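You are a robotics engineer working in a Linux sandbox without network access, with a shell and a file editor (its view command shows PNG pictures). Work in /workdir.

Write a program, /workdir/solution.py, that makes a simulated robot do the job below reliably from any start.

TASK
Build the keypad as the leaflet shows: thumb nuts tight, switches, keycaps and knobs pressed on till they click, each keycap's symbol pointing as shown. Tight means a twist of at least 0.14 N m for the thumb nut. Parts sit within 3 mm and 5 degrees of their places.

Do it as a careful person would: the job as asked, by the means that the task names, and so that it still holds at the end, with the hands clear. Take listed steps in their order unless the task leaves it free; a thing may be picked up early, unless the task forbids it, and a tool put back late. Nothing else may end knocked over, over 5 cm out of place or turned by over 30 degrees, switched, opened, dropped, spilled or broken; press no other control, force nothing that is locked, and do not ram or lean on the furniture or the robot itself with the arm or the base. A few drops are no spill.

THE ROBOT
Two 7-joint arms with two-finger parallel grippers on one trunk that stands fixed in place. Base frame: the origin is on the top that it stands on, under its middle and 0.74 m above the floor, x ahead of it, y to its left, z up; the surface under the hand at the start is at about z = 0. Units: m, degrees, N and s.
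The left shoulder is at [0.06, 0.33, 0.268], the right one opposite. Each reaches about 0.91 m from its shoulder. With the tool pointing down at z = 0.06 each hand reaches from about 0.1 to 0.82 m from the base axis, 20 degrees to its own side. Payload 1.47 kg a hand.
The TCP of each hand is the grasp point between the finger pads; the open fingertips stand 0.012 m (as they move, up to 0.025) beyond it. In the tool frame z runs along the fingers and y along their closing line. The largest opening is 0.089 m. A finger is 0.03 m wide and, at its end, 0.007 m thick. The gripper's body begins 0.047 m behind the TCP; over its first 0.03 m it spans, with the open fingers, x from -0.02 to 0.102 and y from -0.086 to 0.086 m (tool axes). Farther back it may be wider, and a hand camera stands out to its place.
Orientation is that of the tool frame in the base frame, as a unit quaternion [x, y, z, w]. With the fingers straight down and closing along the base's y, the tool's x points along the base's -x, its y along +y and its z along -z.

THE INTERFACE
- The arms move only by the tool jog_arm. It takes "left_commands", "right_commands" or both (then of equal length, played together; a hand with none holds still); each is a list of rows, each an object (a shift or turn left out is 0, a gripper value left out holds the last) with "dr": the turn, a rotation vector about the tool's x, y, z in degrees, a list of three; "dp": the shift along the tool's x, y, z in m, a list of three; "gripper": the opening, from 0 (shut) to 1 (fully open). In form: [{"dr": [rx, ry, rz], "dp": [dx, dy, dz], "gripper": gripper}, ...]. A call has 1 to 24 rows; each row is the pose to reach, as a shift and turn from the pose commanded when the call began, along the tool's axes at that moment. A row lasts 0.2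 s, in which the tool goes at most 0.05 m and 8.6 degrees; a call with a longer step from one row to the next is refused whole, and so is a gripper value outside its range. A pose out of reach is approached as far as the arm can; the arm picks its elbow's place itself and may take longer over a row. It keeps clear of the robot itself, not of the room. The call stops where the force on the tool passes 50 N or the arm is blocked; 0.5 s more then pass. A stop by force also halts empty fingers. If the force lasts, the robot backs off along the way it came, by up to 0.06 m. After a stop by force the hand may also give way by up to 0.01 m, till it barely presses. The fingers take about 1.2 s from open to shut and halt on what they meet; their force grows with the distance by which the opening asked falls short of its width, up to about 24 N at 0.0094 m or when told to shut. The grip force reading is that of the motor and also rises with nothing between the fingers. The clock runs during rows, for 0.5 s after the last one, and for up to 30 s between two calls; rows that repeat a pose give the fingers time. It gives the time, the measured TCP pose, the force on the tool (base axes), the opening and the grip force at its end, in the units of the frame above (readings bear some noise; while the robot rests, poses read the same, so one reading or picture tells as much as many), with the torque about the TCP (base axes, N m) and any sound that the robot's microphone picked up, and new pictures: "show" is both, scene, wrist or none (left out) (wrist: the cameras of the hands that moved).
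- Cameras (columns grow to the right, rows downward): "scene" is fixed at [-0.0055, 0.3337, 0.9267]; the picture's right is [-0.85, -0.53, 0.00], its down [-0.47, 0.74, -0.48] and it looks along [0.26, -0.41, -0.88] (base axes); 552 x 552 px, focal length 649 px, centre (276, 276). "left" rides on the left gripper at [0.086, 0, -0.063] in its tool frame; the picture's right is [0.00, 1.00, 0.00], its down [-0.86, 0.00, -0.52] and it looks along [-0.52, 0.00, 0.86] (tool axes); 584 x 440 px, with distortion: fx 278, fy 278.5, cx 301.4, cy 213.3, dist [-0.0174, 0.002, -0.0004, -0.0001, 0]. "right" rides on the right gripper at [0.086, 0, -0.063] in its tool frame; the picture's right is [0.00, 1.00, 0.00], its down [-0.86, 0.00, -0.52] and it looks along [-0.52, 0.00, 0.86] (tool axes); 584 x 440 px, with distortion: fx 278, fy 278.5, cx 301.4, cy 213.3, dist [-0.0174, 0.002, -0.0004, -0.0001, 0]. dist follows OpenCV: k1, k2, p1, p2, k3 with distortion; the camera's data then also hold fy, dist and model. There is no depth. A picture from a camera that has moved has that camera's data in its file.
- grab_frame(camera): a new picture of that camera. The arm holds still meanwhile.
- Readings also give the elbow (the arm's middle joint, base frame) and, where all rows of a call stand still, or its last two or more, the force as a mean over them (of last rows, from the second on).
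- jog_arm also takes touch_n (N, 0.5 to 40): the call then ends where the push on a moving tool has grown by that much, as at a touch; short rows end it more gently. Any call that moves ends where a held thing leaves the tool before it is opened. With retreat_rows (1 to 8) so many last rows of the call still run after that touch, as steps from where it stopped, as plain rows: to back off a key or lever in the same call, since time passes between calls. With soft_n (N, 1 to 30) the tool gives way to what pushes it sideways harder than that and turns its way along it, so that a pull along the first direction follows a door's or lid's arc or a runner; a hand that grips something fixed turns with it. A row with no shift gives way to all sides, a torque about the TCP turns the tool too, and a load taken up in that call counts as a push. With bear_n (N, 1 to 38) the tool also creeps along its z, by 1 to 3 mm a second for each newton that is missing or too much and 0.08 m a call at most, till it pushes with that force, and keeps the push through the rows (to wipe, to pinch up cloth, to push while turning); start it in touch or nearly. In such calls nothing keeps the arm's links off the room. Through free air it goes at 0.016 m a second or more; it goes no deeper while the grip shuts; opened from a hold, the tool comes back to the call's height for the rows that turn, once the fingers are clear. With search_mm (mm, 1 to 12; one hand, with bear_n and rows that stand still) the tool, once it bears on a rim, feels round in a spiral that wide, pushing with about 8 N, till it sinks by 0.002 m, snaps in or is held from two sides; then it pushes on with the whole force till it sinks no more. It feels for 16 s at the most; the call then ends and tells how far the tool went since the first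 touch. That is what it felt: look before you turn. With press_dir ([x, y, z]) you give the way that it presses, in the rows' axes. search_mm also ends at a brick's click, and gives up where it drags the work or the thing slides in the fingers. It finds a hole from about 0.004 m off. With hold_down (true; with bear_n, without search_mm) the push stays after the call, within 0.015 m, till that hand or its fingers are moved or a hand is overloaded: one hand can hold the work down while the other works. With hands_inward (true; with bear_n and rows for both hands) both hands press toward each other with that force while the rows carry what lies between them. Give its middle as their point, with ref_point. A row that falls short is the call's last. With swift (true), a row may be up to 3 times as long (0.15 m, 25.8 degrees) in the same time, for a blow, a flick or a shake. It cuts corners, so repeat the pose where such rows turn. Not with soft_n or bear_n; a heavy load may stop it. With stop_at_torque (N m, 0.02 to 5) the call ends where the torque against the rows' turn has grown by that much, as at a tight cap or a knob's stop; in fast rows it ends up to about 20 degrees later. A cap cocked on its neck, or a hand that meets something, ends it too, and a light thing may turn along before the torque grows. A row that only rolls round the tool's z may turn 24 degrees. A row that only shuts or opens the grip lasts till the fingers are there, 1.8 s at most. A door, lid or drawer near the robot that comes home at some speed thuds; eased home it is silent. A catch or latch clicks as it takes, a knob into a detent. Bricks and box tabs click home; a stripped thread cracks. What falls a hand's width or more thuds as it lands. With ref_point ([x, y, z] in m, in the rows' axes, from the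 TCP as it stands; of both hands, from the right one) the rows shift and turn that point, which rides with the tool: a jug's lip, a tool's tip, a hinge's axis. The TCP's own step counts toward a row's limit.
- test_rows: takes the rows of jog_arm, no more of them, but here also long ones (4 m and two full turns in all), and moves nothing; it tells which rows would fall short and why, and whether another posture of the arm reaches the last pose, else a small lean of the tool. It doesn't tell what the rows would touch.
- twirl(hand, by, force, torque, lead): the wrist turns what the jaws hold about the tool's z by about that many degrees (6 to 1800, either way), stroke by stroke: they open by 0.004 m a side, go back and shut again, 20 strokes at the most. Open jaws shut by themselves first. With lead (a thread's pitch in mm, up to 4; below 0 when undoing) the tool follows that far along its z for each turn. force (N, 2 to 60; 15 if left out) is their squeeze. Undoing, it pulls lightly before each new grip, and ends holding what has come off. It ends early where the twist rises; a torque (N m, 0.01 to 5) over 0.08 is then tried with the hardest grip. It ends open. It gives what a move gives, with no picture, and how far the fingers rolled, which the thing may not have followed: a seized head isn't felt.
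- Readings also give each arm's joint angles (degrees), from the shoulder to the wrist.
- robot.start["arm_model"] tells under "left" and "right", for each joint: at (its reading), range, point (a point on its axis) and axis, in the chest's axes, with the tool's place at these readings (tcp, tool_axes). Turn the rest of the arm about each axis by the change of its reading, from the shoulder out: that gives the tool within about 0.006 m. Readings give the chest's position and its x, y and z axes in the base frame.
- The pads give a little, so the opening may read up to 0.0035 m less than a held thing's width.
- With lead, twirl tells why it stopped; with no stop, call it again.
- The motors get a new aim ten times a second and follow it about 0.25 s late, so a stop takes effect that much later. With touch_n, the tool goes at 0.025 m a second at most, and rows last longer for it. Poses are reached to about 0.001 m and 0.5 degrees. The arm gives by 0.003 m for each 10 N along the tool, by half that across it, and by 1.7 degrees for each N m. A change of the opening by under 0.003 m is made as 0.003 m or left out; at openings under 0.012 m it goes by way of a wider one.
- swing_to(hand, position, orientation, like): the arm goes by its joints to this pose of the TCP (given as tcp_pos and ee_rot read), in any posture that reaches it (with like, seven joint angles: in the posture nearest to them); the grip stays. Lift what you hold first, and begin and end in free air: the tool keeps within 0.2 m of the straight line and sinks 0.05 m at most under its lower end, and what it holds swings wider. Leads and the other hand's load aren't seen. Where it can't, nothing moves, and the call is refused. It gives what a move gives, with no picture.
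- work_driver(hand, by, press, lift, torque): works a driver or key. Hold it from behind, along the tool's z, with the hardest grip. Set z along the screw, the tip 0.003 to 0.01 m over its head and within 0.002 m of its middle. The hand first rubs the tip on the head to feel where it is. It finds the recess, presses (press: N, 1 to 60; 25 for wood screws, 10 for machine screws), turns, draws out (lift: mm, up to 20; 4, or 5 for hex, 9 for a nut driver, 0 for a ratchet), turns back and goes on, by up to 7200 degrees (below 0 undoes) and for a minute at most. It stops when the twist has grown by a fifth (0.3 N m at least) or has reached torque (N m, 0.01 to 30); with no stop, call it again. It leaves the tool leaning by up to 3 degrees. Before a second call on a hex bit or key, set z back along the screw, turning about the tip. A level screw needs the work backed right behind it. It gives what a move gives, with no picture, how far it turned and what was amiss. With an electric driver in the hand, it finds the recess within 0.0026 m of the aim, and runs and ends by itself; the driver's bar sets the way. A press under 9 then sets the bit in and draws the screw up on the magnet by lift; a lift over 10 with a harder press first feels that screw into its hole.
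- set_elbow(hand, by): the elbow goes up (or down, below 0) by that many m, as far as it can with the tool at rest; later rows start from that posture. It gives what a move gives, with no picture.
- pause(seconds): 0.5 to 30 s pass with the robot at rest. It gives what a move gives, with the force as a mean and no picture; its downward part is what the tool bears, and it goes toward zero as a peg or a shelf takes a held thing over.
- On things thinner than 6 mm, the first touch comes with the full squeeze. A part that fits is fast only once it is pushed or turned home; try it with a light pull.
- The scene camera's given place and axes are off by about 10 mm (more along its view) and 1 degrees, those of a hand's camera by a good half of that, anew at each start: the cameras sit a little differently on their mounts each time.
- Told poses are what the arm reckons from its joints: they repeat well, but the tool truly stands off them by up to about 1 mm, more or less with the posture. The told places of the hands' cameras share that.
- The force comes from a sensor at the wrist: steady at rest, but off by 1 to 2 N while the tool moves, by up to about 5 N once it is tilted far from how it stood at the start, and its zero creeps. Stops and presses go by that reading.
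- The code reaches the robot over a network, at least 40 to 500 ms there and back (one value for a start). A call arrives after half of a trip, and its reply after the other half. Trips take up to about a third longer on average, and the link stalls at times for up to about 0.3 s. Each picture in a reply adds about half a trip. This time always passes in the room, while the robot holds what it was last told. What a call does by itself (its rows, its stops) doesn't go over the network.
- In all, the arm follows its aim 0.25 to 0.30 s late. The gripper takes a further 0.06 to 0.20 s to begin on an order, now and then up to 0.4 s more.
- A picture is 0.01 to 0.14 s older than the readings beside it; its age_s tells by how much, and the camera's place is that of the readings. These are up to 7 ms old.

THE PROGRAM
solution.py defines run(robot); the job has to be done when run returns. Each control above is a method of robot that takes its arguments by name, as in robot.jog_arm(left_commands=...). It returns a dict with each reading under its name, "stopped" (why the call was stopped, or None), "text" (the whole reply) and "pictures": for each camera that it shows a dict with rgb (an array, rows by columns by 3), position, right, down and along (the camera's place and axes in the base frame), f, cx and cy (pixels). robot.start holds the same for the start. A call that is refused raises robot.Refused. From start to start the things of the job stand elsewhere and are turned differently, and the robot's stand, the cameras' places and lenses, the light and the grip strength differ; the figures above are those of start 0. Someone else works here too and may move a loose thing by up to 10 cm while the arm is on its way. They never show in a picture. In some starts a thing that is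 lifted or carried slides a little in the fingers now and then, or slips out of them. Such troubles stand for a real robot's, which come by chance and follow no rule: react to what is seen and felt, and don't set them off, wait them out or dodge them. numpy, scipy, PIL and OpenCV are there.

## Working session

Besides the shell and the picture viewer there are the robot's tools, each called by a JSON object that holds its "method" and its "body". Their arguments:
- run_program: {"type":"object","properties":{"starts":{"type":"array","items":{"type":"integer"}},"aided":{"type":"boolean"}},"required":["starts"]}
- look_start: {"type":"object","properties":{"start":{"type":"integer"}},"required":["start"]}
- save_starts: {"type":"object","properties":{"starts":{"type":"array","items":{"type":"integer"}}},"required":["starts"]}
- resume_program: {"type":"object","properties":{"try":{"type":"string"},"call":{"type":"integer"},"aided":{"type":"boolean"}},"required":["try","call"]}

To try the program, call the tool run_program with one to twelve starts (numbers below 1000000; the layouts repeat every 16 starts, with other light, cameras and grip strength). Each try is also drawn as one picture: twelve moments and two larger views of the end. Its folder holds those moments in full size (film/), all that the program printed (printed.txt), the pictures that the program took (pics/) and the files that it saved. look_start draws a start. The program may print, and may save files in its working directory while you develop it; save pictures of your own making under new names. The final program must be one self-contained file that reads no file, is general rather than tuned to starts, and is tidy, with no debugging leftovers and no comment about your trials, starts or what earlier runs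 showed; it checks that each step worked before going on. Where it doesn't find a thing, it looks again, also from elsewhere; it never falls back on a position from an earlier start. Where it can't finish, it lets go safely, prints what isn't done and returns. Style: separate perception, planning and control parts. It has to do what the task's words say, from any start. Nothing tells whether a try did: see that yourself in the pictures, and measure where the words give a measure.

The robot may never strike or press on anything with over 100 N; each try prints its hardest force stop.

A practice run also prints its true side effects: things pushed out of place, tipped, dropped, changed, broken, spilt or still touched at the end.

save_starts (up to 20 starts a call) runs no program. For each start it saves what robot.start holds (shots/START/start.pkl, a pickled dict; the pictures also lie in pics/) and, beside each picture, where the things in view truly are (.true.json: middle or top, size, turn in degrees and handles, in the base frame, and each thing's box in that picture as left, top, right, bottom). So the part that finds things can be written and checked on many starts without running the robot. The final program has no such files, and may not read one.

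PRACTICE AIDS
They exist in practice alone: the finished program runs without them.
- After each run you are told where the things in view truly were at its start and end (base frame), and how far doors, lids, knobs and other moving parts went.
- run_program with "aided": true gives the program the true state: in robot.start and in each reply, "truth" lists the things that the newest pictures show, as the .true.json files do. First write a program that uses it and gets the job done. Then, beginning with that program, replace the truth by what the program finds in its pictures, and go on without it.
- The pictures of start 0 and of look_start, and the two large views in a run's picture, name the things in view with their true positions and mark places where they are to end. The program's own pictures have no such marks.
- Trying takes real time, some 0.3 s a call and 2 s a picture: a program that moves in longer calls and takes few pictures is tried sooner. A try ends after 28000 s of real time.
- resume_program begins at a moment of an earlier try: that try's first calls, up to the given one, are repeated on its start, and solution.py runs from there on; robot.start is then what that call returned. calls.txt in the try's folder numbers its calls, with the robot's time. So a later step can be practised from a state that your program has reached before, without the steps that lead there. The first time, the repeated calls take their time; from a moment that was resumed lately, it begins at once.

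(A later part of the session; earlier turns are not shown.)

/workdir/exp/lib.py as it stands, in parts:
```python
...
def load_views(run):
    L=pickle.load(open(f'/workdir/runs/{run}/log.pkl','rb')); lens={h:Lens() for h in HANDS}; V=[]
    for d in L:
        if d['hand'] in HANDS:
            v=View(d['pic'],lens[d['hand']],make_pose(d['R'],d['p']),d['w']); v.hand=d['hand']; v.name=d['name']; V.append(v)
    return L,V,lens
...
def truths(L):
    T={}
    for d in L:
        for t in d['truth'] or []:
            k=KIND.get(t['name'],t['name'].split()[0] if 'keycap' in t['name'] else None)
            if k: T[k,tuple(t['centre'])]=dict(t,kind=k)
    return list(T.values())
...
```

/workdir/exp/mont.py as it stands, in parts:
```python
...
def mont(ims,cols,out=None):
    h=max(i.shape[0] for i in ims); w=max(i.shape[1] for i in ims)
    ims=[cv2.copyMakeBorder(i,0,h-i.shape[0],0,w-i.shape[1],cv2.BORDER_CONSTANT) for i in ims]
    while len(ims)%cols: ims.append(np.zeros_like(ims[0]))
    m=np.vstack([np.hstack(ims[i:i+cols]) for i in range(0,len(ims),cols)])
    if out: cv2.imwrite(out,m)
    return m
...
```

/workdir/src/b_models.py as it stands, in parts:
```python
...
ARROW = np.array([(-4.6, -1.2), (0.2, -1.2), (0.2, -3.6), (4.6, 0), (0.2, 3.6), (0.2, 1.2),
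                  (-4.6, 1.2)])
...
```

```bash
cd /workdir && cat src/b_models.py src/c_views.py
```

```text
# ==========================================================================
# Models of the parts and of the hand
# ==========================================================================
# Each part's frame lies under its middle. The keypad's x runs to the right
# (toward the knobs) and its y to the back (away from the orange stripe).

CASE_TOP, BOARD_TOP, PLATE_FOOT, PLATE_TOP = 20, 22, 24, 27
STUDS = ((-84, 0), (84, 0))
SHAFTS = ((44, 16), (44, -16))
KEYS = tuple((x, y) for y in (18, -18) for x in (-52, -24, 4))

# The symbols, each drawn pointing as the leaflet's view from above shows it.
ARROW = np.array([(-4.6, -1.2), (0.2, -1.2), (0.2, -3.6), (4.6, 0), (0.2, 3.6), (0.2, 1.2),
                  (-4.6, 1.2)])
SYMBOLS = {
    "red": -ARROW,
    "green": ARROW,
    "yellow": np.array([(0, -4.6), (2.4, -0.8), (2.4, 4.2), (-2.4, 4.2), (-2.4, -0.8)]),
    "white": np.array([(-3.0, -4.0), (4.2, 0), (-3.0, 4.0)]),
    "blue": ARROW[:, ::-1] * (-1, 1),
    "purple": np.array([(-3.2, -4.6), (-1.4, -4.6), (-1.4, 0.4), (4.0, 2.4), (-3.2, 4.6)]),
}
CAP_COLOURS = tuple(SYMBOLS)


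def case_shape():
    shape = Shape(2)
    shape.body(rectangle(98, 31), 0.5, CASE_TOP, foot=0.3, sides=0.5)
    shape.mark(cross(40.5, 13.5, 11.9, 25.9), CASE_TOP)
    for x, y in STUDS:
        shape.body(circle(2.5, x, y, 16), CASE_TOP, 33.7, foot=0, top=0.3)
    return shape


def add_encoders(shape, z):
    for x, y in SHAFTS:
        shape.body(rectangle(5.5, 5.5, x, y), z + 2, z + 7.1, foot=0, top=0.5, sides=0)
        shape.body(circle(3, x, y, 16), z + 7.1, z + 18.2, foot=0, top=0.3, sides=0.5)


def board_shape():
    shape = Shape(2)
    shape.body(rectangle(94.9, 28.95), 0, 2, foot=0, sides=0, top=0.6)
    add_encoders(shape, 0)
    for x, y in KEYS:
        shape.mark(rectangle(7, 7, x, y), 2, ridge=True)
    for x, y in STUDS:
        shape.mark(circle(3, x, y, 12), 2)
    for x, y in itertools.product((-70, -10, 68), (-24, 24)):
        shape.mark(circle(2.5, x, y, 12), 4)
    shape.mark(rectangle(5.1, 5.1, 24, 0), 2.4)
    return shape


def plate_shape():
    shape = Shape(2)
    shape.body(rectangle(95.05, 29.05), 0, 3, foot=0, sides=0)
    for x, y in KEYS + SHAFTS:
        shape.mark(rectangle(7, 7, x, y), 3)
    for x, y in STUDS:
        shape.mark(circle(2.8, x, y, 12), 3)
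    return shape


def weight_shape():
    shape = Shape(2)
    shape.body(rectangle(39.9, 12.95), 0.5, 8.3)
    return shape


def round_shape(radius, height):
    shape = Shape(1)
    shape.body(circle(radius, corners=32), 0.5, height)
    return shape


def switch_shape():
    shape = Shape(1)
    shape.body(rectangle(6.5, 6.5), 0.5, 5, top=0)
    shape.body(rectangle(7.85, 7.85), 5, 5.4, foot=0.3, top=0.3, sides=0)
    shape.body(rectangle(7.4, 7.4), 5.4, 11.2, rectangle(6.5, 6.5), foot=0)
    shape.mark(cross(2, 0.7, 0.7, 2), 15.15)
    return shape


def cap_shape(symbol=None):
    shape = Shape(1)
    shape.body(rectangle(8.9, 8.9), 0.5, 4, top=0.2)
    shape.body(rectangle(8.9, 8.9), 4, 10.6, rectangle(7.55, 7.55), foot=0)
    if symbol is not None:
        shape.mark(symbol, 11)
    return shape


SHAPES = {"case": case_shape(), "board": board_shape(), "plate": plate_shape(),
          "weight": weight_shape(), "nut": round_shape(10.4, 12.1),
          "knob": round_shape(9.15, 15.9), "switch": switch_shape(), "cap": cap_shape()}
SHAPES.update({colour: cap_shape(symbol) for colour, symbol in SYMBOLS.items()})

FULL_OPENING = 0.089
CAMERA_MOUNT = make_pose(
    np.array([(0, 1, 0), (-0.8559, 0, -0.5171), (-0.5171, 0, 0.8559)]).T, (0.086, 0, -0.063))


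def tip_reach(opening):
    """How far the fingertips stand beyond the TCP; they swing on links of 55 mm."""
    return -0.0298 + np.sqrt(0.055 ** 2 - (opening / 2 - 0.009) ** 2)


def finger_solids(opening):
    """The fingers and their links in the tool frame."""
    tip, pad = tip_reach(opening) / MM, opening / 2 / MM
    solids = []
    for side in (1, -1):
        solids.append(Solid(rectangle(16, 7, 0, side * (pad + 7)), tip - 42,
                            rectangle(16, 4, 0, side * (pad + 4)), tip - 1.5))
        solids.append(Solid(rectangle(19, 28, 0, side * (pad + 28)), tip - 80,
                            rectangle(19, 9, 0, side * (pad + 11)), tip - 37))
    return solids


def finger_outline():
    """The outline of the open fingers as the hand's camera sees it, in the tool frame."""
    lines = np.array([
        [(-14.07, 44.32, 6.19), (-14.23, 44.39, -23.51)],
        [(10.45, 44.24, 10.18), (-7.90, 44.28, 10.20)],
        [(15.72, 52.35, 9.57), (15.35, 47.96, 10.17)],
        [(16.72, 50.86, -2.56), (16.75, 50.80, 8.03)],
        [(8.49, 58.06, -27.43), (9.02, 57.54, -6.60)],
        [(14.13, 57.16, -28.97), (14.28, 53.45, -28.15)]]) * MM
    shape = Shape(1)
    for start, end in lines:
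        shape.line(start, end, (0, 0, -1), (0, 0, -1))
        shape.line(end * (1, -1, 1), start * (1, -1, 1), (0, 0, -1), (0, 0, -1))
    return shape


# ==========================================================================
# Perception: pictures, and fitting models to their edges
# ==========================================================================

def sample(image, pixels, interpolation=cv2.INTER_LINEAR):
    """The image's values at pixels of any array shape."""
    flat = pixels.reshape(-1, 2).astype(np.float32)
    padded = np.resize(flat, (-(-len(flat) // 1024) * 1024, 2)) if len(flat) else np.zeros((1024, 2))
    values = cv2.remap(image, padded.reshape(-1, 1024, 2).astype(np.float32), None, interpolation)
    return values.reshape(len(padded), -1)[:len(flat)].reshape(pixels.shape[:-1] + image.shape[2:])


def gradients(image, blur):
    smooth = cv2.GaussianBlur(image, (0, 0), blur)
    return cv2.Scharr(smooth, -1, 1, 0, scale=1 / 32), cv2.Scharr(smooth, -1, 0, 1, scale=1 / 32)


def direction_field(gx, gy, floor):
    """Edge directions as doubled-angle vectors whose length saturates at 1."""
    xx, yy, xy = (np.mean(a * b, axis=2) for a, b in ((gx, gx), (gy, gy), (gx, gy)))
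    return np.dstack([xx - yy, 2 * xy]) / (xx + yy + floor ** 2)[..., None]


class Lens:
    """What is known of one hand's camera."""

    def __init__(self):
        self.mount = CAMERA_MOUNT.copy()
        self.white = np.ones(3, np.float32)


class View:
    """One picture of a hand's camera, with the pose of the tool that took it."""

    EDGE_FLOOR = 2.5

    def __init__(self, picture, lens, tool, opening):
        self.picture, self.lens, self.tool, self.opening = picture, lens, tool, opening
        self.rgb = picture["rgb"].astype(np.float32)
        self.size = np.array(self.rgb.shape[1::-1])
        self.focal = np.array([picture["f"], picture.get("fy", picture["f"])])
        self.centre = np.array([picture["cx"], picture["cy"]])
        self.distortion = np.array(picture.get("dist", np.zeros(5)), float)
        self.lifted = 255 * (self.rgb / 255) ** 0.8
        self.gx, self.gy = gradients(self.lifted, 0.6)
        self.blockers = [(solid, tool) for solid in finger_solids(opening)]

    @property
    def camera(self):
        return self.tool @ self.lens.mount

    @property
    def eye(self):
        return self.camera[:3, 3]

    def to_pixels(self, local):
        """Pixels of points that are given in the camera's frame."""
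        x, y = (local[..., i] / np.maximum(local[..., 2], 1e-4) for i in (0, 1))
        k1, k2, p1, p2, k3 = self.distortion[:5]
        r2 = np.minimum(x * x + y * y, 4.0)
        radial = 1 + r2 * (k1 + r2 * (k2 + r2 * k3))
        inside = r2 < 4.0
        bent = np.stack([x * radial + inside * (2 * p1 * x * y + p2 * (r2 + 2 * x * x)),
                         y * radial + inside * (p1 * (r2 + 2 * y * y) + 2 * p2 * x * y)], -1)
        return bent * self.focal + self.centre

    def project(self, points):
        return self.to_pixels(transform(invert(self.camera), points))

    def rays(self, pixels):
        matrix = np.array([(self.focal[0], 0, self.centre[0]), (0, self.focal[1], self.centre[1]),
                           (0, 0, 1)])
        flat = cv2.undistortPoints(np.reshape(pixels, (-1, 1, 2)).astype(float), matrix,
                                   self.distortion)[:, 0]
        return unit(np.column_stack([flat, np.ones(len(flat))]) @ self.camera[:3, :3].T)

    def hide_behind(self, shape, pose):
        self.blockers += [(solid, pose) for solid in shape.solids]

    def sees(self, points, blockers=(), margin=0.8 * MM):
        """Which points lie in the picture and aren't hidden."""
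        pixels = self.project(points)
        seen = np.all((pixels > 4) & (pixels < self.size - 5), axis=1)
        for solid, pose in itertools.chain(self.blockers, blockers):
            back = invert(pose)
            seen[seen] = ~solid.hides(transform(back, points[seen]), transform(back, self.eye),
                                      margin)
        return seen

    def colours(self, points):
        """White-balanced colours at points of the room."""
        return sample(self.rgb, self.project(points)) / self.lens.white


class Outline:
    """The edges of a shape at a pose, as one view should show them."""

    def __init__(self, view, shape, pose, blockers=()):
        edges = shape.facing(transform(invert(pose), view.eye))
        edges = edges[view.sees(transform(pose, edges[:, :3]), blockers)]
        self.view, self.local = view, edges[:, :3]
        self.points = transform(pose, self.local)
        self.pixels = view.project(self.points)
        step = view.project(self.points + 1e-4 * edges[:, 3:6] @ pose[:3, :3].T) - self.pixels
        self.tangents = unit(step)
        self.normals = self.tangents[:, ::-1] * (1, -1)
        length = np.linalg.norm(step, axis=1) * edges[:, 12] / 1e-4
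        self.weights = edges[:, 13] * np.minimum(length / 2, 1)
        self.ridge = edges[:, 15] > 0

    def measure(self, reach):
        """The way from each sample to the picture's nearest edge, and that edge's clarity."""
        steps = np.arange(-reach - 1.5, reach + 1.6, 0.5)
        line = self.pixels[:, None] + steps[None, :, None] * self.normals[:, None]
        pixels = np.stack([line + side * self.tangents[:, None] for side in (-0.7, 0.7)])
        gx, gy = (sample(g, pixels, cv2.INTER_CUBIC).mean(0) for g in (self.view.gx, self.view.gy))
        across = gx * self.normals[:, None, :1] + gy * self.normals[:, None, 1:]
        along = gx * self.tangents[:, None, :1] + gy * self.tangents[:, None, 1:]
        light = across.mean(2)
        strength = np.where(self.ridge[:, None], np.maximum(light[:, :-4] - light[:, 4:], 0),
                            np.sqrt(np.mean(across ** 2, 2))[:, 2:-2])
        steps = steps[2:-2]
        inner = strength[:, 1:-1]
        peaks = (inner >= strength[:, :-2]) & (inner > strength[:, 2:])
        merit = peaks * inner * np.exp(-0.5 * (steps[1:-1] / (0.6 * reach)) ** 2)
        rows, best = np.arange(len(merit)), merit.argmax(1) + 1
        before, peak, after = (strength[rows, best + i] for i in (-1, 0, 1))
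        bend = np.minimum(before - 2 * peak + after, -1e-6)
        offsets = steps[best] + 0.25 * np.clip((before - after) / bend, -1, 1)
        askew = np.mean(along[rows, best + 2] ** 2, 1)
        clarity = (merit.max(1) > 0) * peak ** 2 / (peak ** 2 + 2 * askew + View.EDGE_FLOOR ** 2)
        return offsets, clarity

    def slopes(self, pivot):
        """How each sample moves along its normal as the shape shifts or turns about pivot."""
        local = transform(invert(self.view.camera), self.points)
        flat = self.normals * self.view.focal
        slope = np.column_stack([flat, -np.sum(flat * local[:, :2], 1) / local[:, 2]])
        slope = slope / local[:, 2:] @ self.view.camera[:3, :3].T
        return np.hstack([slope, np.cross(self.points - pivot, slope)])


def play(xy=20.0, z=0.0, tilt=0.0, yaw=20.0):
    """How far a fit may stray from its first guess: millimetres and degrees."""
    return np.maximum(np.r_[xy * MM, xy * MM, z * MM, np.radians([tilt, tilt, yaw])], 1e-7)


def refine(shape, pose, views, freedom, reaches=(4, 3, 2, 1.5, 1.5), blockers=(), guess=None):
    """Moves the pose till the shape's edges lie on those in the views."""
    guess = pose if guess is None else guess
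    prior = 0.3 / freedom ** 2
    for reach in reaches:
        strayed = np.r_[pose[:3, 3] - guess[:3, 3],
                        np.radians(rotation_vector(pose @ invert(guess)))]
        normal, pull = np.diag(prior), -prior * strayed
        for view in views:
            outline = Outline(view, shape, pose, blockers)
            offsets, clarity = outline.measure(reach)
            weights = outline.weights * clarity / (1 + (offsets / (0.3 * reach)) ** 2)
            slopes = outline.slopes(pose[:3, 3])
            normal = normal + slopes.T @ (slopes * weights[:, None])
            pull = pull + slopes.T @ (weights * offsets)
        step = small_pose(np.linalg.solve(normal, pull))
        pose = make_pose(step[:3, :3] @ pose[:3, :3], pose[:3, 3] + step[:3, 3])
    return pose


def support(shape, pose, views, blockers=(), slack=0.9, least=8.0):
    """The share of the shape's visible edges that the views bear out."""
    found = total = 0.0
    for view in views:
        outline = Outline(view, shape, pose, blockers)
        offsets, clarity = outline.measure(slack + 0.6)
        found += np.sum(outline.weights * clarity * (np.abs(offsets) < slack))
        total += np.sum(outline.weights)
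    return found / max(total, least)


def search(shape, pose, views, moves, blur=1.0, blockers=(), keep=1):
    """The best of the poses that the moves (shifts in the room) lead to, with their scores."""
    scores, total = np.zeros(len(moves)), 1e-6
    for view in views:
        outline = Outline(view, shape, pose, blockers)
        used = np.flatnonzero(~outline.ridge)
        used = used[::max(1, len(used) // 120)]
        nx, ny = outline.normals[used].T
        wanted = np.stack([nx * nx - ny * ny, 2 * nx * ny], 1) * outline.weights[used, None]
        field = cv2.GaussianBlur(direction_field(view.gx, view.gy, View.EDGE_FLOOR), (0, 0), blur)
        pixels = view.project(outline.points[used] + moves[:, None])
        scores += np.sum(sample(field, pixels) * wanted, axis=(1, 2))
        total += outline.weights[used].sum()
    return [(scores[i] / total, shift(*moves[i]) @ pose) for i in np.argsort(-scores)[:keep]]


def grid(reach, step, z_reach=0.0):
    """Shifts on a grid, for search(); in millimetres."""
    flat = np.arange(-(reach // step), reach // step + 1) * step
    rising = np.arange(-(z_reach // step), z_reach // step + 1) * step
    return np.array(list(itertools.product(flat, flat, rising))) * MM


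def calibrate_mount(views):
    """Finds how a camera sits on its hand from where its pictures show the open fingers."""
    lens, shape = views[0].lens, finger_outline()
    lens.mount = CAMERA_MOUNT.copy()
    mean = View(dict(views[0].picture, rgb=np.mean([view.rgb for view in views], 0)), lens,
                np.eye(4), FULL_OPENING)
    mean.blockers = []
    outline = Outline(mean, shape, np.eye(4))
    moves = grid(20, 2, 20)
    pixels = mean.project(outline.points[::2] + moves[:, None])
    gx, gy = (sample(g.mean(2), pixels) for g in gradients(mean.lifted, 2.5))
    outward = gx * outline.normals[::2, 0] + gy * outline.normals[::2, 1]
    pose = shift(*moves[np.argmax(np.tanh(outward / 6).sum(1))])
    pose = refine(shape, pose, [mean], play(20, 20, 1, 1), (6, 5, 4, 3, 2, 1.5, 1.5, 1.5))
    quality = support(shape, pose, [mean])
    lens.mount = invert(pose) @ CAMERA_MOUNT
    return quality
```

```bash
cd /workdir && cat exp/lib.py exp/t1.py exp/base.py exp/mont.py; cat solution.py | tail -50
```

```text
import sys,pickle,glob,time; sys.path.insert(0,'/workdir/exp')
for f in sorted(glob.glob('/workdir/src/[a-z]_*.py')): exec(compile(open(f).read(),f,'exec'))
from mont import *
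np.set_printoptions(suppress=True,linewidth=200,precision=2)
def draw(v,items,scale=3,box=None,col=None):
    im=cv2.resize((255*(v.rgb[:,:,::-1]/255.)**0.7).astype(np.uint8),None,fx=scale,fy=scale,interpolation=cv2.INTER_CUBIC); U=[]
    for shape,pose in items:
        o=Outline(v,shape,pose); off,cl=o.measure(1.5)
        if len(off): U.append(o.pixels)
        for u,a,c in zip(o.pixels,off,cl): cv2.circle(im,tuple(np.round((u+0.5)*scale-0.5).astype(int)),1 if scale>2 else 0,(0,255,0) if abs(a)<0.9 and c>0.4 else (0,0,255),-1)
    if box:
        c=((U[0].min(0)+U[0].max(0))/2*scale) if U else np.array(im.shape[1::-1])/2; im=cv2.getRectSubPix(im,box,tuple(map(float,c)))
    return im
def load_views(run):
    L=pickle.load(open(f'/workdir/runs/{run}/log.pkl','rb')); lens={h:Lens() for h in HANDS}; V=[]
    for d in L:
        if d['hand'] in HANDS:
            v=View(d['pic'],lens[d['hand']],make_pose(d['R'],d['p']),d['w']); v.hand=d['hand']; v.name=d['name']; V.append(v)
    return L,V,lens
KIND={'keypad case':'case','switch plate':'plate','circuit board':'board','brass weight':'weight','key switch':'switch','thumb nut':'nut','dial knob':'knob'}
def truths(L):
    T={}
    for d in L:
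        for t in d['truth'] or []:
            k=KIND.get(t['name'],t['name'].split()[0] if 'keycap' in t['name'] else None)
            if k: T[k,tuple(t['centre'])]=dict(t,kind=k)
    return list(T.values())
SURVEYS=['004_start0']+['006_start%d'%s for s in (1,2,3,5,6,9,11,13,14,15)]
exec(open('/workdir/exp/lib.py').read())
out=pickle.load(open('exp/mounts.pkl','rb'))
for run in SURVEYS:
    L,V,lens=load_views(run)
    for h in HANDS:
        t=time.time(); q=calibrate_mount([v for v in V if v.hand==h][:5]); d=lens[h].mount@invert(out[run,h][0])
        print(run,h[0],round(q,2),transform(d,[0,0,0.025])*1e3-[0,0,25],rotation_vector(d),round(time.time()-t,2),end=' | ' if h=='left' else '\n')
L,V,lens=load_views('005_start7'); calibrate_mount(V); ims=[]
T=truths(L)
def ortho(views,pose,z,W=0.024,res=0.00008):
    u,v=np.meshgrid(np.arange(-W/2,W/2,res),np.arange(W/2,-W/2,-res)); X=transform(pose,np.stack([u,v,np.full_like(u,z)],-1))
    im=np.mean([sample(w.rgb,w.project(X),cv2.INTER_CUBIC) for w in views],0); im=np.clip(im*220/im.max(),0,255).astype(np.uint8)[:,:,::-1].copy()
    for k in range(-10,11,2):
        px=int((k/1e3+W/2)/res)
        for j in range(-10,11,2): cv2.circle(im,(px,int((j/1e3+W/2)/res)),1+(k==0 and j==0),(255,0,255),-1)
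    return im
seen=set()
for run in ['005_start7','002_start0']+SURVEYS:
    L,V,lens=load_views(run)
    for h in HANDS:
        if any(v.hand==h for v in V): calibrate_mount([v for v in V if v.hand==h])
    for t in truths(L):
        if t['kind'] in SYMBOLS and t['kind'] not in seen:
            p=flat_pose(*t['centre'][:2],0,t['yaw']); W=sorted([v for v in V if v.sees(p[None,:3,3])[0]],key=lambda v:np.linalg.norm(v.eye-p[:3,3]))[:3]
            if not W or np.linalg.norm(W[0].eye-p[:3,3])>(0.2 if run[2] in '52' else 0.3): continue
            p=refine(SHAPES['cap'],p,W[:1],play()); seen.add(t['kind']); im=ortho(W[:1],p,0.011); cv2.putText(im,t['kind'],(5,15),0,0.5,(255,255,255)); ims.append(im)
    if len(seen)==6: break
mont(ims,6,'v/a.png')
import numpy as np, cv2, time, os, pickle
from scipy.spatial.transform import Rotation as Rot
R0=np.diag([-1.,1,-1])
SH={'left':np.array([0.06,0.33]),'right':np.array([0.06,-0.33])}
def Rz(d): return Rot.from_euler('z',d,degrees=True).as_matrix()
def Ry(d): return Rot.from_euler('y',d,degrees=True).as_matrix()
def Rx(d): return Rot.from_euler('x',d,degrees=True).as_matrix()
def down(yaw=0,pitch=0): return Rz(yaw)@Ry(-pitch)@R0
def yaw_of(R): return np.degrees(np.arctan2(-R[0,1],R[1,1]))
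def polar(h,p):
    d=np.array(p[:2])-SH[h]; return np.degrees(np.arctan2(d[1],d[0])),np.hypot(*d)
def tip(w): return 0.0252-0.055+np.sqrt(0.055**2-(w/2-0.009)**2)
class B:
    def __init__(s,robot):
        s.r=robot; s.last=robot.start; s.log=[]; s.cmd={}; s.n={}
        for h in SH: s.sync(h)
    def sync(s,h): s.cmd[h]=s.pose(h); s.n[h]=1
    def pose(s,h):
        return np.array(s.last[h+'_tcp_pos']),Rot.from_quat(s.last[h+'_ee_rot']).as_matrix()
    def rows(s,h,path,g=None):
        p0,Ra=s.cmd[h]
        rows=[dict(dp=(Ra.T@(np.array(p)-p0)).tolist(),dr=Rot.from_matrix(Ra.T@R).as_rotvec(degrees=True).tolist()) for p,R in path]
        if g is not None:
            for r in rows: r['gripper']=g
        return rows
    def play(s,h,path,g=None,verbose=True,tag='',**kw):
        for i in range(0,len(path),20):
            part=path[i:i+20]
            s.last=s.r.jog_arm(**{h+'_commands':s.rows(h,part,g)},**kw)
            q,Q=s.pose(h); p,R=part[-1]; p=np.array(p,float)
            if s.last['stopped'] or np.linalg.norm(q-p)>0.003 or 'bear_n' in kw or 'soft_n' in kw:
                s.sync(h); 
                if s.last['stopped']: break
            else:
                s.n[h]=min(s.n[h]+1,8); k=1/s.n[h]
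                s.cmd[h]=(p+k*(q-p),Rot.from_rotvec(k*Rot.from_matrix(Q@R.T).as_rotvec()).as_matrix()@R)
        if verbose or s.last['stopped']: s.say(h,*path[-1],tag=tag)
        return s.last
    def line(s,h,p,R=None,step=0.045,hold=0):
        p0,Ra=s.cmd[h]; p=np.array(p,float); R=Ra if R is None else R
        dr=Rot.from_matrix(Ra.T@R).as_rotvec()
        n=int(max(1,np.ceil(np.linalg.norm(p-p0)/step),np.ceil(np.degrees(np.linalg.norm(dr))/8.0)))
        path=[(p0+(p-p0)*(i+1)/n,Ra@Rot.from_rotvec(dr*(i+1)/n).as_matrix()) for i in range(n)]
        return path+[path[-1]]*hold
    def move(s,h,p,R=None,g=None,step=0.045,hold=0,**kw):
        return s.play(h,s.line(h,p,R,step,hold),g,**kw)
    def arc(s,h,p,yaw,pitch=0):
        p0,Ra=s.cmd[h]; a0,r0=polar(h,p0); a1,r1=polar(h,p); y0=yaw_of(Ra)
        pi0=np.degrees(np.arcsin(np.clip((Rz(-y0)@Ra)[0,2],-1,1)))
        y0=a0+(y0-a0)%360; y1=a1+(yaw-a1)%360
        n=int(max(1,np.ceil(np.hypot(np.radians(a1-a0)*max(r0,r1),np.hypot(r1-r0,p[2]-p0[2]))/0.04),np.ceil(np.hypot(y1-y0,pitch-pi0)/7.6)))
        out=[]
        for i in range(1,n+1):
            t=i/n; a=np.radians(a0+(a1-a0)*t); r=r0+(r1-r0)*t
            out.append((np.array([SH[h][0]+r*np.cos(a),SH[h][1]+r*np.sin(a),p0[2]+(p[2]-p0[2])*t]),down(y0+(y1-y0)*t,pi0+(pitch-pi0)*t)))
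        return out
    def go(s,h,p,yaw,pitch=0,g=None,**kw): return s.play(h,s.arc(h,p,yaw,pitch),g,**kw)
    def say(s,h,p=None,R=None,tag=''):
        L=s.last; q,Q=s.pose(h)
        e='' if p is None else f"err {np.round((q-p)*1e3,1)} {np.round(Rot.from_matrix(Q@R.T).as_rotvec(degrees=True),1)}"
        extra=[l for l in L['text'].split('\n') if not l.startswith(('left_','right_','chest','t:','left joints','right joints'))]
        print(tag,h[0],'t',L['t'],L[h+'_tcp_pos'],e,'F',L[h+'_wrist_force'],'T',L[h+'_torque'],'w',L[h+'_grip_width'],L[h+'_finger_force'],[x[:200] for x in extra])
    def grip(s,h,g):
        return s.play(h,[s.cmd[h]],g,tag='grip')
    def shot(s,h,name):
        r=s.r.grab_frame(camera=h)
        d=dict(pic=r['pictures'][h],name=name,hand=h,truth=r.get('truth'))
        if h!='scene':
            d['p'],d['R']=s.pose(h); d['w']=s.last[h+'_grip_width']; d['q']=s.last[h+'_joint angles']
        s.log.append(d)
        return d
    def save(s,name='log.pkl'):
        pickle.dump(s.log,open(name,'wb'))
    def look(s,h,target,dist,yaw,pitch,name,g=None,ang=31):
        R=down(yaw,pitch)
        along=R@np.array([-np.sin(np.radians(ang)),0,np.cos(np.radians(ang))]); cam=np.array(target)-dist*along
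        s.go(h,cam-R@np.array([0.086,0,-0.063]),yaw,pitch,g,verbose=False)
        return s.shot(h,name)
import sys,cv2,numpy as np
def mont(ims,cols,out=None):
    h=max(i.shape[0] for i in ims); w=max(i.shape[1] for i in ims)
    ims=[cv2.copyMakeBorder(i,0,h-i.shape[0],0,w-i.shape[1],cv2.BORDER_CONSTANT) for i in ims]
    while len(ims)%cols: ims.append(np.zeros_like(ims[0]))
    m=np.vstack([np.hstack(ims[i:i+cols]) for i in range(0,len(ims),cols)])
    if out: cv2.imwrite(out,m)
    return m
def up(i,s): return cv2.resize(i,None,fx=s,fy=s,interpolation=cv2.INTER_CUBIC)
    def line(s,h,p,R=None,step=0.045,hold=0):
        p0,Ra=s.cmd[h]; p=np.array(p,float); R=Ra if R is None else R
        dr=Rot.from_matrix(Ra.T@R).as_rotvec()
        n=int(max(1,np.ceil(np.linalg.norm(p-p0)/step),np.ceil(np.degrees(np.linalg.norm(dr))/8.0)))
        path=[(p0+(p-p0)*(i+1)/n,Ra@Rot.from_rotvec(dr*(i+1)/n).as_matrix()) for i in range(n)]
        return path+[path[-1]]*hold
    def move(s,h,p,R=None,g=None,step=0.045,hold=0,**kw):
        return s.play(h,s.line(h,p,R,step,hold),g,**kw)
    def arc(s,h,p,yaw,pitch=0):
        p0,Ra=s.cmd[h]; a0,r0=polar(h,p0); a1,r1=polar(h,p); y0=yaw_of(Ra)
        pi0=np.degrees(np.arcsin(np.clip((Rz(-y0)@Ra)[0,2],-1,1)))
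        y0=a0+(y0-a0)%360; y1=a1+(yaw-a1)%360
        n=int(max(1,np.ceil(np.hypot(np.radians(a1-a0)*max(r0,r1),np.hypot(r1-r0,p[2]-p0[2]))/0.04),np.ceil(np.hypot(y1-y0,pitch-pi0)/7.6)))
        out=[]
        for i in range(1,n+1):
            t=i/n; a=np.radians(a0+(a1-a0)*t); r=r0+(r1-r0)*t
            out.append((np.array([SH[h][0]+r*np.cos(a),SH[h][1]+r*np.sin(a),p0[2]+(p[2]-p0[2])*t]),down(y0+(y1-y0)*t,pi0+(pitch-pi0)*t)))
        return out
    def go(s,h,p,yaw,pitch=0,g=None,**kw): return s.play(h,s.arc(h,p,yaw,pitch),g,**kw)
    def say(s,h,p=None,R=None,tag=''):
        L=s.last; q,Q=s.pose(h)
        e='' if p is None else f"err {np.round((q-p)*1e3,1)} {np.round(Rot.from_matrix(Q@R.T).as_rotvec(degrees=True),1)}"
        extra=[l for l in L['text'].split('\n') if not l.startswith(('left_','right_','chest','t:','left joints','right joints'))]
        print(tag,h[0],'t',L['t'],L[h+'_tcp_pos'],e,'F',L[h+'_wrist_force'],'T',L[h+'_torque'],'w',L[h+'_grip_width'],L[h+'_finger_force'],[x[:200] for x in extra])
    def grip(s,h,g):
        return s.play(h,[s.cmd[h]],g,tag='grip')
    def shot(s,h,name):
        r=s.r.grab_frame(camera=h)
        d=dict(pic=r['pictures'][h],name=name,hand=h,truth=r.get('truth'))
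        if h!='scene':
            d['p'],d['R']=s.pose(h); d['w']=s.last[h+'_grip_width']; d['q']=s.last[h+'_joint angles']
        s.log.append(d)
        return d
    def save(s,name='log.pkl'):
        pickle.dump(s.log,open(name,'wb'))
    def look(s,h,target,dist,yaw,pitch,name,g=None,ang=31):
        R=down(yaw,pitch)
        along=R@np.array([-np.sin(np.radians(ang)),0,np.cos(np.radians(ang))]); cam=np.array(target)-dist*along
        s.go(h,cam-R@np.array([0.086,0,-0.063]),yaw,pitch,g,verbose=False)
        return s.shot(h,name)
def run(robot):
    b=B(robot)
    for h,sg in (('left',1),('right',-1)):
        b.go(h,(0.3,0.5*sg,0.3),120 if sg>0 else 240,verbose=False)
    b.shot('scene','scene')
    for h,sg in (('right',-1),('left',1)):
        for p,yaw,pitch in [((0.30,0.33,0.22),100,0),((0.36,0.25,0.22),30,0),((0.36,0.03,0.22),0,0),((0.24,0.14,0.22),100,0),((0.22,0.22,0.24),180,0),((0.13,0.11,0.24),190,0),((0.33,0.06,0.22),200,0),((0.33,0.08,0.22),265,0)]:
            b.go(h,(p[0],p[1]*sg,p[2]),yaw*sg,pitch,verbose=False); b.shot(h,'survey')
        b.go(h,(0.3,0.5*sg,0.3),120 if sg>0 else 240,verbose=False)
    b.save()
```

```bash
cd /workdir && sed -i 's/outward = gx \* outline.normals\[::2, 0\] + gy \* outline.normals\[::2, 1\]/outward = -gx * outline.normals[::2, 0] - gy * outline.normals[::2, 1]/' src/c_views.py && python3 exp/t1.py
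```

```text
004_start0 l 0.93 [ 0.35 -0.21  1.16] [-0.19 -0.06  0.02] 0.29 | 004_start0 r 0.94 [ 0.8  -0.    0.18] [ 0.14 -0.15  0.14] 0.16
006_start1 l 0.94 [ 0.34 -0.25 -0.2 ] [-0.27  0.15 -0.27] 0.14 | 006_start1 r 0.94 [ 0.6  -0.07 -0.03] [ 0.07 -0.08  0.07] 0.14
006_start2 l 0.95 [0.02 0.02 0.27] [-0.08  0.06 -0.13] 0.15 | 006_start2 r 0.95 [-0.33 -0.23 -0.35] [0.06 0.14 0.  ] 0.14
006_start3 l 0.95 [-0.89 -0.28 -0.73] [-0.19  0.23 -0.06] 0.14 | 006_start3 r 0.95 [-0.13 -0.31  0.06] [-0.   -0.02  0.02] 0.15
006_start5 l 0.96 [-0.03  0.12  0.04] [-0.09  0.06 -0.1 ] 0.15 | 006_start5 r 0.96 [-0.13 -0.59 -0.56] [-0.03  0.06  0.11] 0.14
006_start6 l 0.95 [0.01 0.05 0.14] [-0.06  0.07 -0.1 ] 0.15 | 006_start6 r 0.93 [ 0.39 -0.55  0.03] [-0.03  0.08 -0.09] 0.15
006_start9 l 0.95 [ 0.83  0.38 -0.1 ] [-0.15  0.12 -0.38] 0.14 | 006_start9 r 0.95 [ 0.18 -0.04 -0.15] [ 0.15 -0.24  0.15] 0.14
006_start11 l 0.95 [-0.23 -0.13  0.61] [-0.14  0.04 -0.09] 0.15 | 006_start11 r 0.95 [ 0.14 -0.39 -0.16] [0.07 0.03 0.1 ] 0.15
006_start13 l 0.95 [-0.44 -0.17 -0.1 ] [-0.1   0.09  0.07] 0.14 | 006_start13 r 0.95 [-1.12 -0.44 -0.43] [-0.05  0.36 -0.08] 0.14
006_start14 l 0.95 [0.38 0.11 0.29] [-0.11  0.01 -0.08] 0.15 | 006_start14 r 0.95 [ 0.14 -0.42  0.47] [-0.03 -0.08 -0.09] 0.14
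006_start15 l 0.97 [-0.17 -0.43  0.12] [-0.16 -0.05 -0.22] 0.14 | 006_start15 r 0.95 [ 0.03 -0.44 -0.44] [ 0.01  0.01 -0.27] 0.13
```

View /workdir/v/a.png

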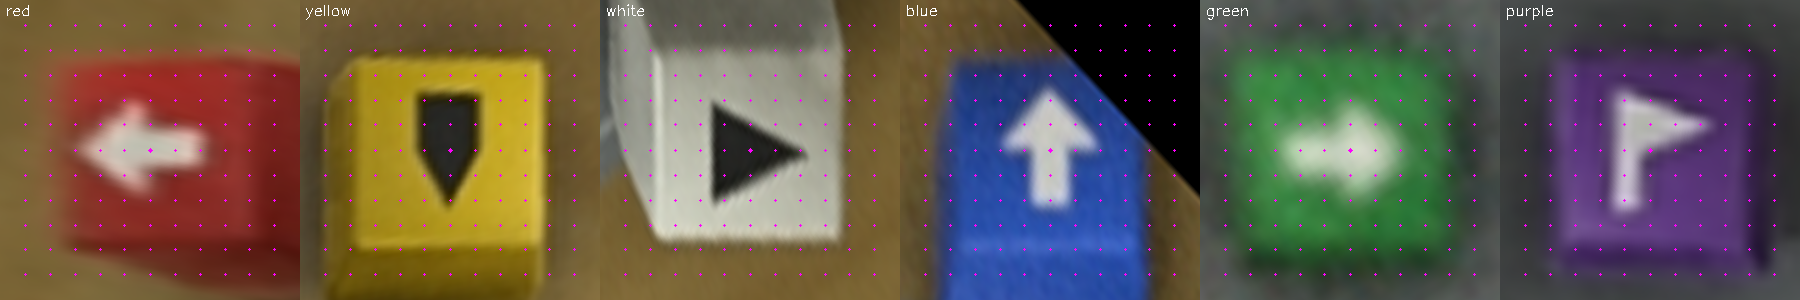

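```bash
cd /workdir && python3 - <<'E'
s=open('src/b_models.py').read()
a=s.index('ARROW = '); b=s.index('CAP_COLOURS')
s=s[:a]+'''ARROW = np.array([(-4.5, -1.4), (0.2, -1.4), (0.2, -3.9), (5.2, 0), (0.2, 3.9), (0.2, 1.4),
                  (-4.5, 1.4)])
SYMBOLS = {
    "red": -ARROW,
    "green": ARROW,
    "yellow": np.array([(0, -4.8), (2.5, 0), (2.5, 4.5), (-2.5, 4.5), (-2.5, 0)]),
    "white": np.array([(-3.0, -4.2), (4.8, 0), (-3.0, 4.2)]),
    "blue": ARROW[:, ::-1] * (-1, 1),
    "purple": np.array([(-3.0, -4.9), (-0.9, -4.9), (-0.9, -0.4), (5.2, 2.1), (-3.0, 4.9)]),
}
'''+s[b:]
open('src/b_models.py','w').write(s)
E
python3 - <<'E'
exec(open('/workdir/exp/lib.py').read())
for run in ['005_start7']:
    L,V,lens=load_views(run)
    for t in truths(L): print(t)
E
ls runs; ls runs/005_start7; head -c 1500 runs/005_start7/calls.txt; ls shots/7 shots/7/pics
```

```text
{'name': 'keypad case', 'centre': [0.259, 0.045, 0.017], 'size': [0.196, 0.062, 0.035], 'yaw': -87.0, 'tilt': 0, 'foot_top_z': [0.0, 0.035], 'kind': 'case'}
{'name': 'brass weight', 'centre': [0.156, 0.214, 0.005], 'size': [0.08, 0.026, 0.009], 'yaw': 172.0, 'tilt': 0, 'foot_top_z': [0.0, 0.009], 'kind': 'weight'}
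{'name': 'circuit board', 'centre': [0.374, 0.331, 0.01], 'size': [0.19, 0.058, 0.019], 'yaw': 13.0, 'tilt': 0, 'foot_top_z': [0.0, 0.019], 'kind': 'board'}
{'name': 'switch plate', 'centre': [0.385, -0.055, 0.016], 'size': [0.19, 0.058, 0.003], 'yaw': -90.0, 'tilt': 0, 'foot_top_z': [0.014, 0.017], 'kind': 'plate'}
{'name': 'thumb nut', 'centre': [0.062, -0.157, 0.007], 'size': [0.021, 0.022, 0.013], 'yaw': 24.0, 'tilt': 0, 'foot_top_z': [0.0, 0.013], 'kind': 'nut'}
{'name': 'thumb nut', 'centre': [0.157, -0.106, 0.007], 'size': [0.021, 0.022, 0.013], 'yaw': -128.0, 'tilt': 0, 'foot_top_z': [0.0, 0.013], 'kind': 'nut'}
{'name': 'key switch', 'centre': [0.321, 0.095, 0.008], 'size': [0.016, 0.016, 0.015], 'yaw': -62.0, 'tilt': 0, 'foot_top_z': [0.0, 0.015], 'kind': 'switch'}
{'name': 'key switch', 'centre': [0.32, 0.051, 0.008], 'size': [0.016, 0.016, 0.015], 'yaw': 167.0, 'tilt': 0, 'foot_top_z': [0.0, 0.015], 'kind': 'switch'}
{'name': 'key switch', 'centre': [0.262, 0.197, 0.008], 'size': [0.016, 0.016, 0.015], 'yaw': 126.0, 'tilt': 0, 'foot_top_z': [0.0, 0.015], 'kind': 'switch'}
{'name': 'key switch', 'centre': [0.263, 0.249, 0.008], 'size': [0.016, 0.016, 0.015], 'yaw': -48.0, 'tilt': 0, 'foot_top_z': [0.0, 0.015], 'kind': 'switch'}
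{'name': 'key switch', 'centre': [0.299, 0.354, 0.008], 'size': [0.016, 0.016, 0.015], 'yaw': -76.0, 'tilt': 0, 'foot_top_z': [0.0, 0.015], 'kind': 'switch'}
{'name': 'key switch', 'centre': [0.078, 0.163, 0.008], 'size': [0.016, 0.016, 0.015], 'yaw': -166.0, 'tilt': 0, 'foot_top_z': [0.0, 0.015], 'kind': 'switch'}
{'name': 'red keycap', 'centre': [0.112, -0.033, 0.006], 'size': [0.018, 0.018, 0.011], 'yaw': 31.0, 'tilt': 0, 'foot_top_z': [0.0, 0.011], 'kind': 'red'}
{'name': 'green keycap', 'centre': [0.376, -0.25, 0.006], 'size': [0.018, 0.018, 0.011], 'yaw': -161.0, 'tilt': 0, 'foot_top_z': [0.0, 0.011], 'kind': 'green'}
{'name': 'yellow keycap', 'centre': [0.095, -0.102, 0.006], 'size': [0.018, 0.018, 0.011], 'yaw': 101.0, 'tilt': 0, 'foot_top_z': [0.0, 0.011], 'kind': 'yellow'}
{'name': 'white keycap', 'centre': [0.162, 0.046, 0.006], 'size': [0.018, 0.018, 0.011], 'yaw': -130.0, 'tilt': 0, 'foot_top_z': [0.0, 0.011], 'kind': 'white'}
002_start0
003_start0
004_start0
005_start7
006_start1
006_start11
006_start13
006_start14
006_start15
006_start2
006_start3
006_start5
006_start6
006_start9
calls.txt
film
film.png
log.pkl
pics
printed.txt
solution.py
1 3.9 s jog_arm
2 8.0 s jog_arm
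3 11.8 s jog_arm
4 12.1 s grab_frame
5 15.2 s jog_arm
6 15.6 s grab_frame
7 17.7 s jog_arm
8 18.0 s grab_frame
9 20.4 s jog_arm
10 20.7 s grab_frame
11 22.5 s jog_arm
12 22.8 s grab_frame
13 25.2 s jog_arm
14 25.5 s grab_frame
15 27.7 s jog_arm
16 27.9 s grab_frame
17 31.3 s jog_arm
18 36.1 s jog_arm
19 37.6 s jog_arm
20 37.9 s grab_frame
21 41.0 s jog_arm
22 41.4 s grab_frame
23 43.6 s jog_arm
24 43.9 s grab_frame
25 46.2 s jog_arm
26 46.5 s grab_frame
27 48.4 s jog_arm
28 48.7 s grab_frame
29 51.3 s jog_arm
30 51.6 s grab_frame
31 53.7 s jog_arm
32 54.0 s grab_frame
33 57.4 s jog_arm
34 62.2 s jog_arm
35 63.6 s jog_arm
36 64.0 s grab_frame
37 67.2 s jog_arm
38 67.4 s grab_frame
39 69.6 s jog_arm
40 70.0 s grab_frame
41 72.4 s jog_arm
42 72.7 s grab_frame
43 74.5 s jog_arm
44 74.8 s grab_frame
45 77.3 s jog_arm
46 77.6 s grab_frame
47 79.8 s jog_arm
48 80.1 s grab_frame
49 83.5 s jog_arm
50 88.3 s jog_arm
51 89.8 s jog_arm
52 90.1 s grab_frame
53 93.2 s jog_arm
54 93.5 s grab_frame
55 95.3 s jog_arm
56 97.7 s jog_arm
57 98.0 s grab_frame
58 100.5 s jog_arm
59 103.2 s jog_arm
60 103.5 s grab_frame
61 105.3 s jog_arm
62 105.5 s grab_frame
63 108.8 s jog_arm
64 109.1 s grab_frame
65 110.9 s jog_arm
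66 111.2 s grab_frame
67 113.6 s jog_arm
68 116.6 s jog_arm
69 117.0 s grab_frame
70 120.1 s jog_arm
71 120.4 s grab_frame
72 122.4 s jog_arm
73 122.7 s grab_frame
74 125.3 s jog_arm
75 125.6 s grab_frame
76 128.6 s jog_arm
77 131.6 s jog_arm
78 131.9 shots/7:
pics
start.pkl

shots/7/pics:
000_left.json
000_left.png
000_left.true.json
000_right.json
000_right.png
000_right.true.json
000_scene.json
000_scene.png
000_scene.true.json
```

{"method": "look_start", "body": {"start": 7}}

```text
t: 0.0
left_tcp_pos: [0.3474, 0.1811, 0.333]
left_ee_rot: [-0.001, 1.0, 0.001, 0.0]
left_wrist_force: [0.0, 0.0, 0.0]
left_torque: [0.0, 0.0, 0.0]
left_grip_width: 0.0888
left_finger_force: 0.0
left_joint angles: [61.3, -34.1, -24.6, 127.2, -13.7, 84.6, -138.1]
left_elbow: [0.0189, 0.45, 0.537]
right_tcp_pos: [0.3837, -0.0776, 0.3433]
right_ee_rot: [0.0, 1.0, 0.0, 0.0]
right_wrist_force: [0.0, 0.0, 0.0]
right_torque: [0.0, 0.0, 0.0]
right_grip_width: 0.0888
right_finger_force: 0.1
right_joint angles: [43.6, -13.2, -4.9, 111.9, -1.1, 81.3, -141.1]
right_elbow: [0.051, -0.344, 0.5649]
chest position: [0.0, 0.0001, 0.2679]
chest axes: [[1.0, 0.0, 0.0], [0.0, 1.0, 0.0], [0.0, 0.0, 1.0]]
pictures: runs/007_start7/pics/000_scene.png, runs/007_start7/pics/000_right.png, runs/007_start7/pics/000_left.png
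```

```bash
cd /workdir && python3 - <<'E'
exec(open('/workdir/exp/lib.py').read())
L,V,lens=load_views('006_start5')
ims=[v.rgb[:,:,::-1].astype(np.uint8) for v in V]
mont(ims[8:14],3,'v/a.png')
E
```

```text
(no output)
```

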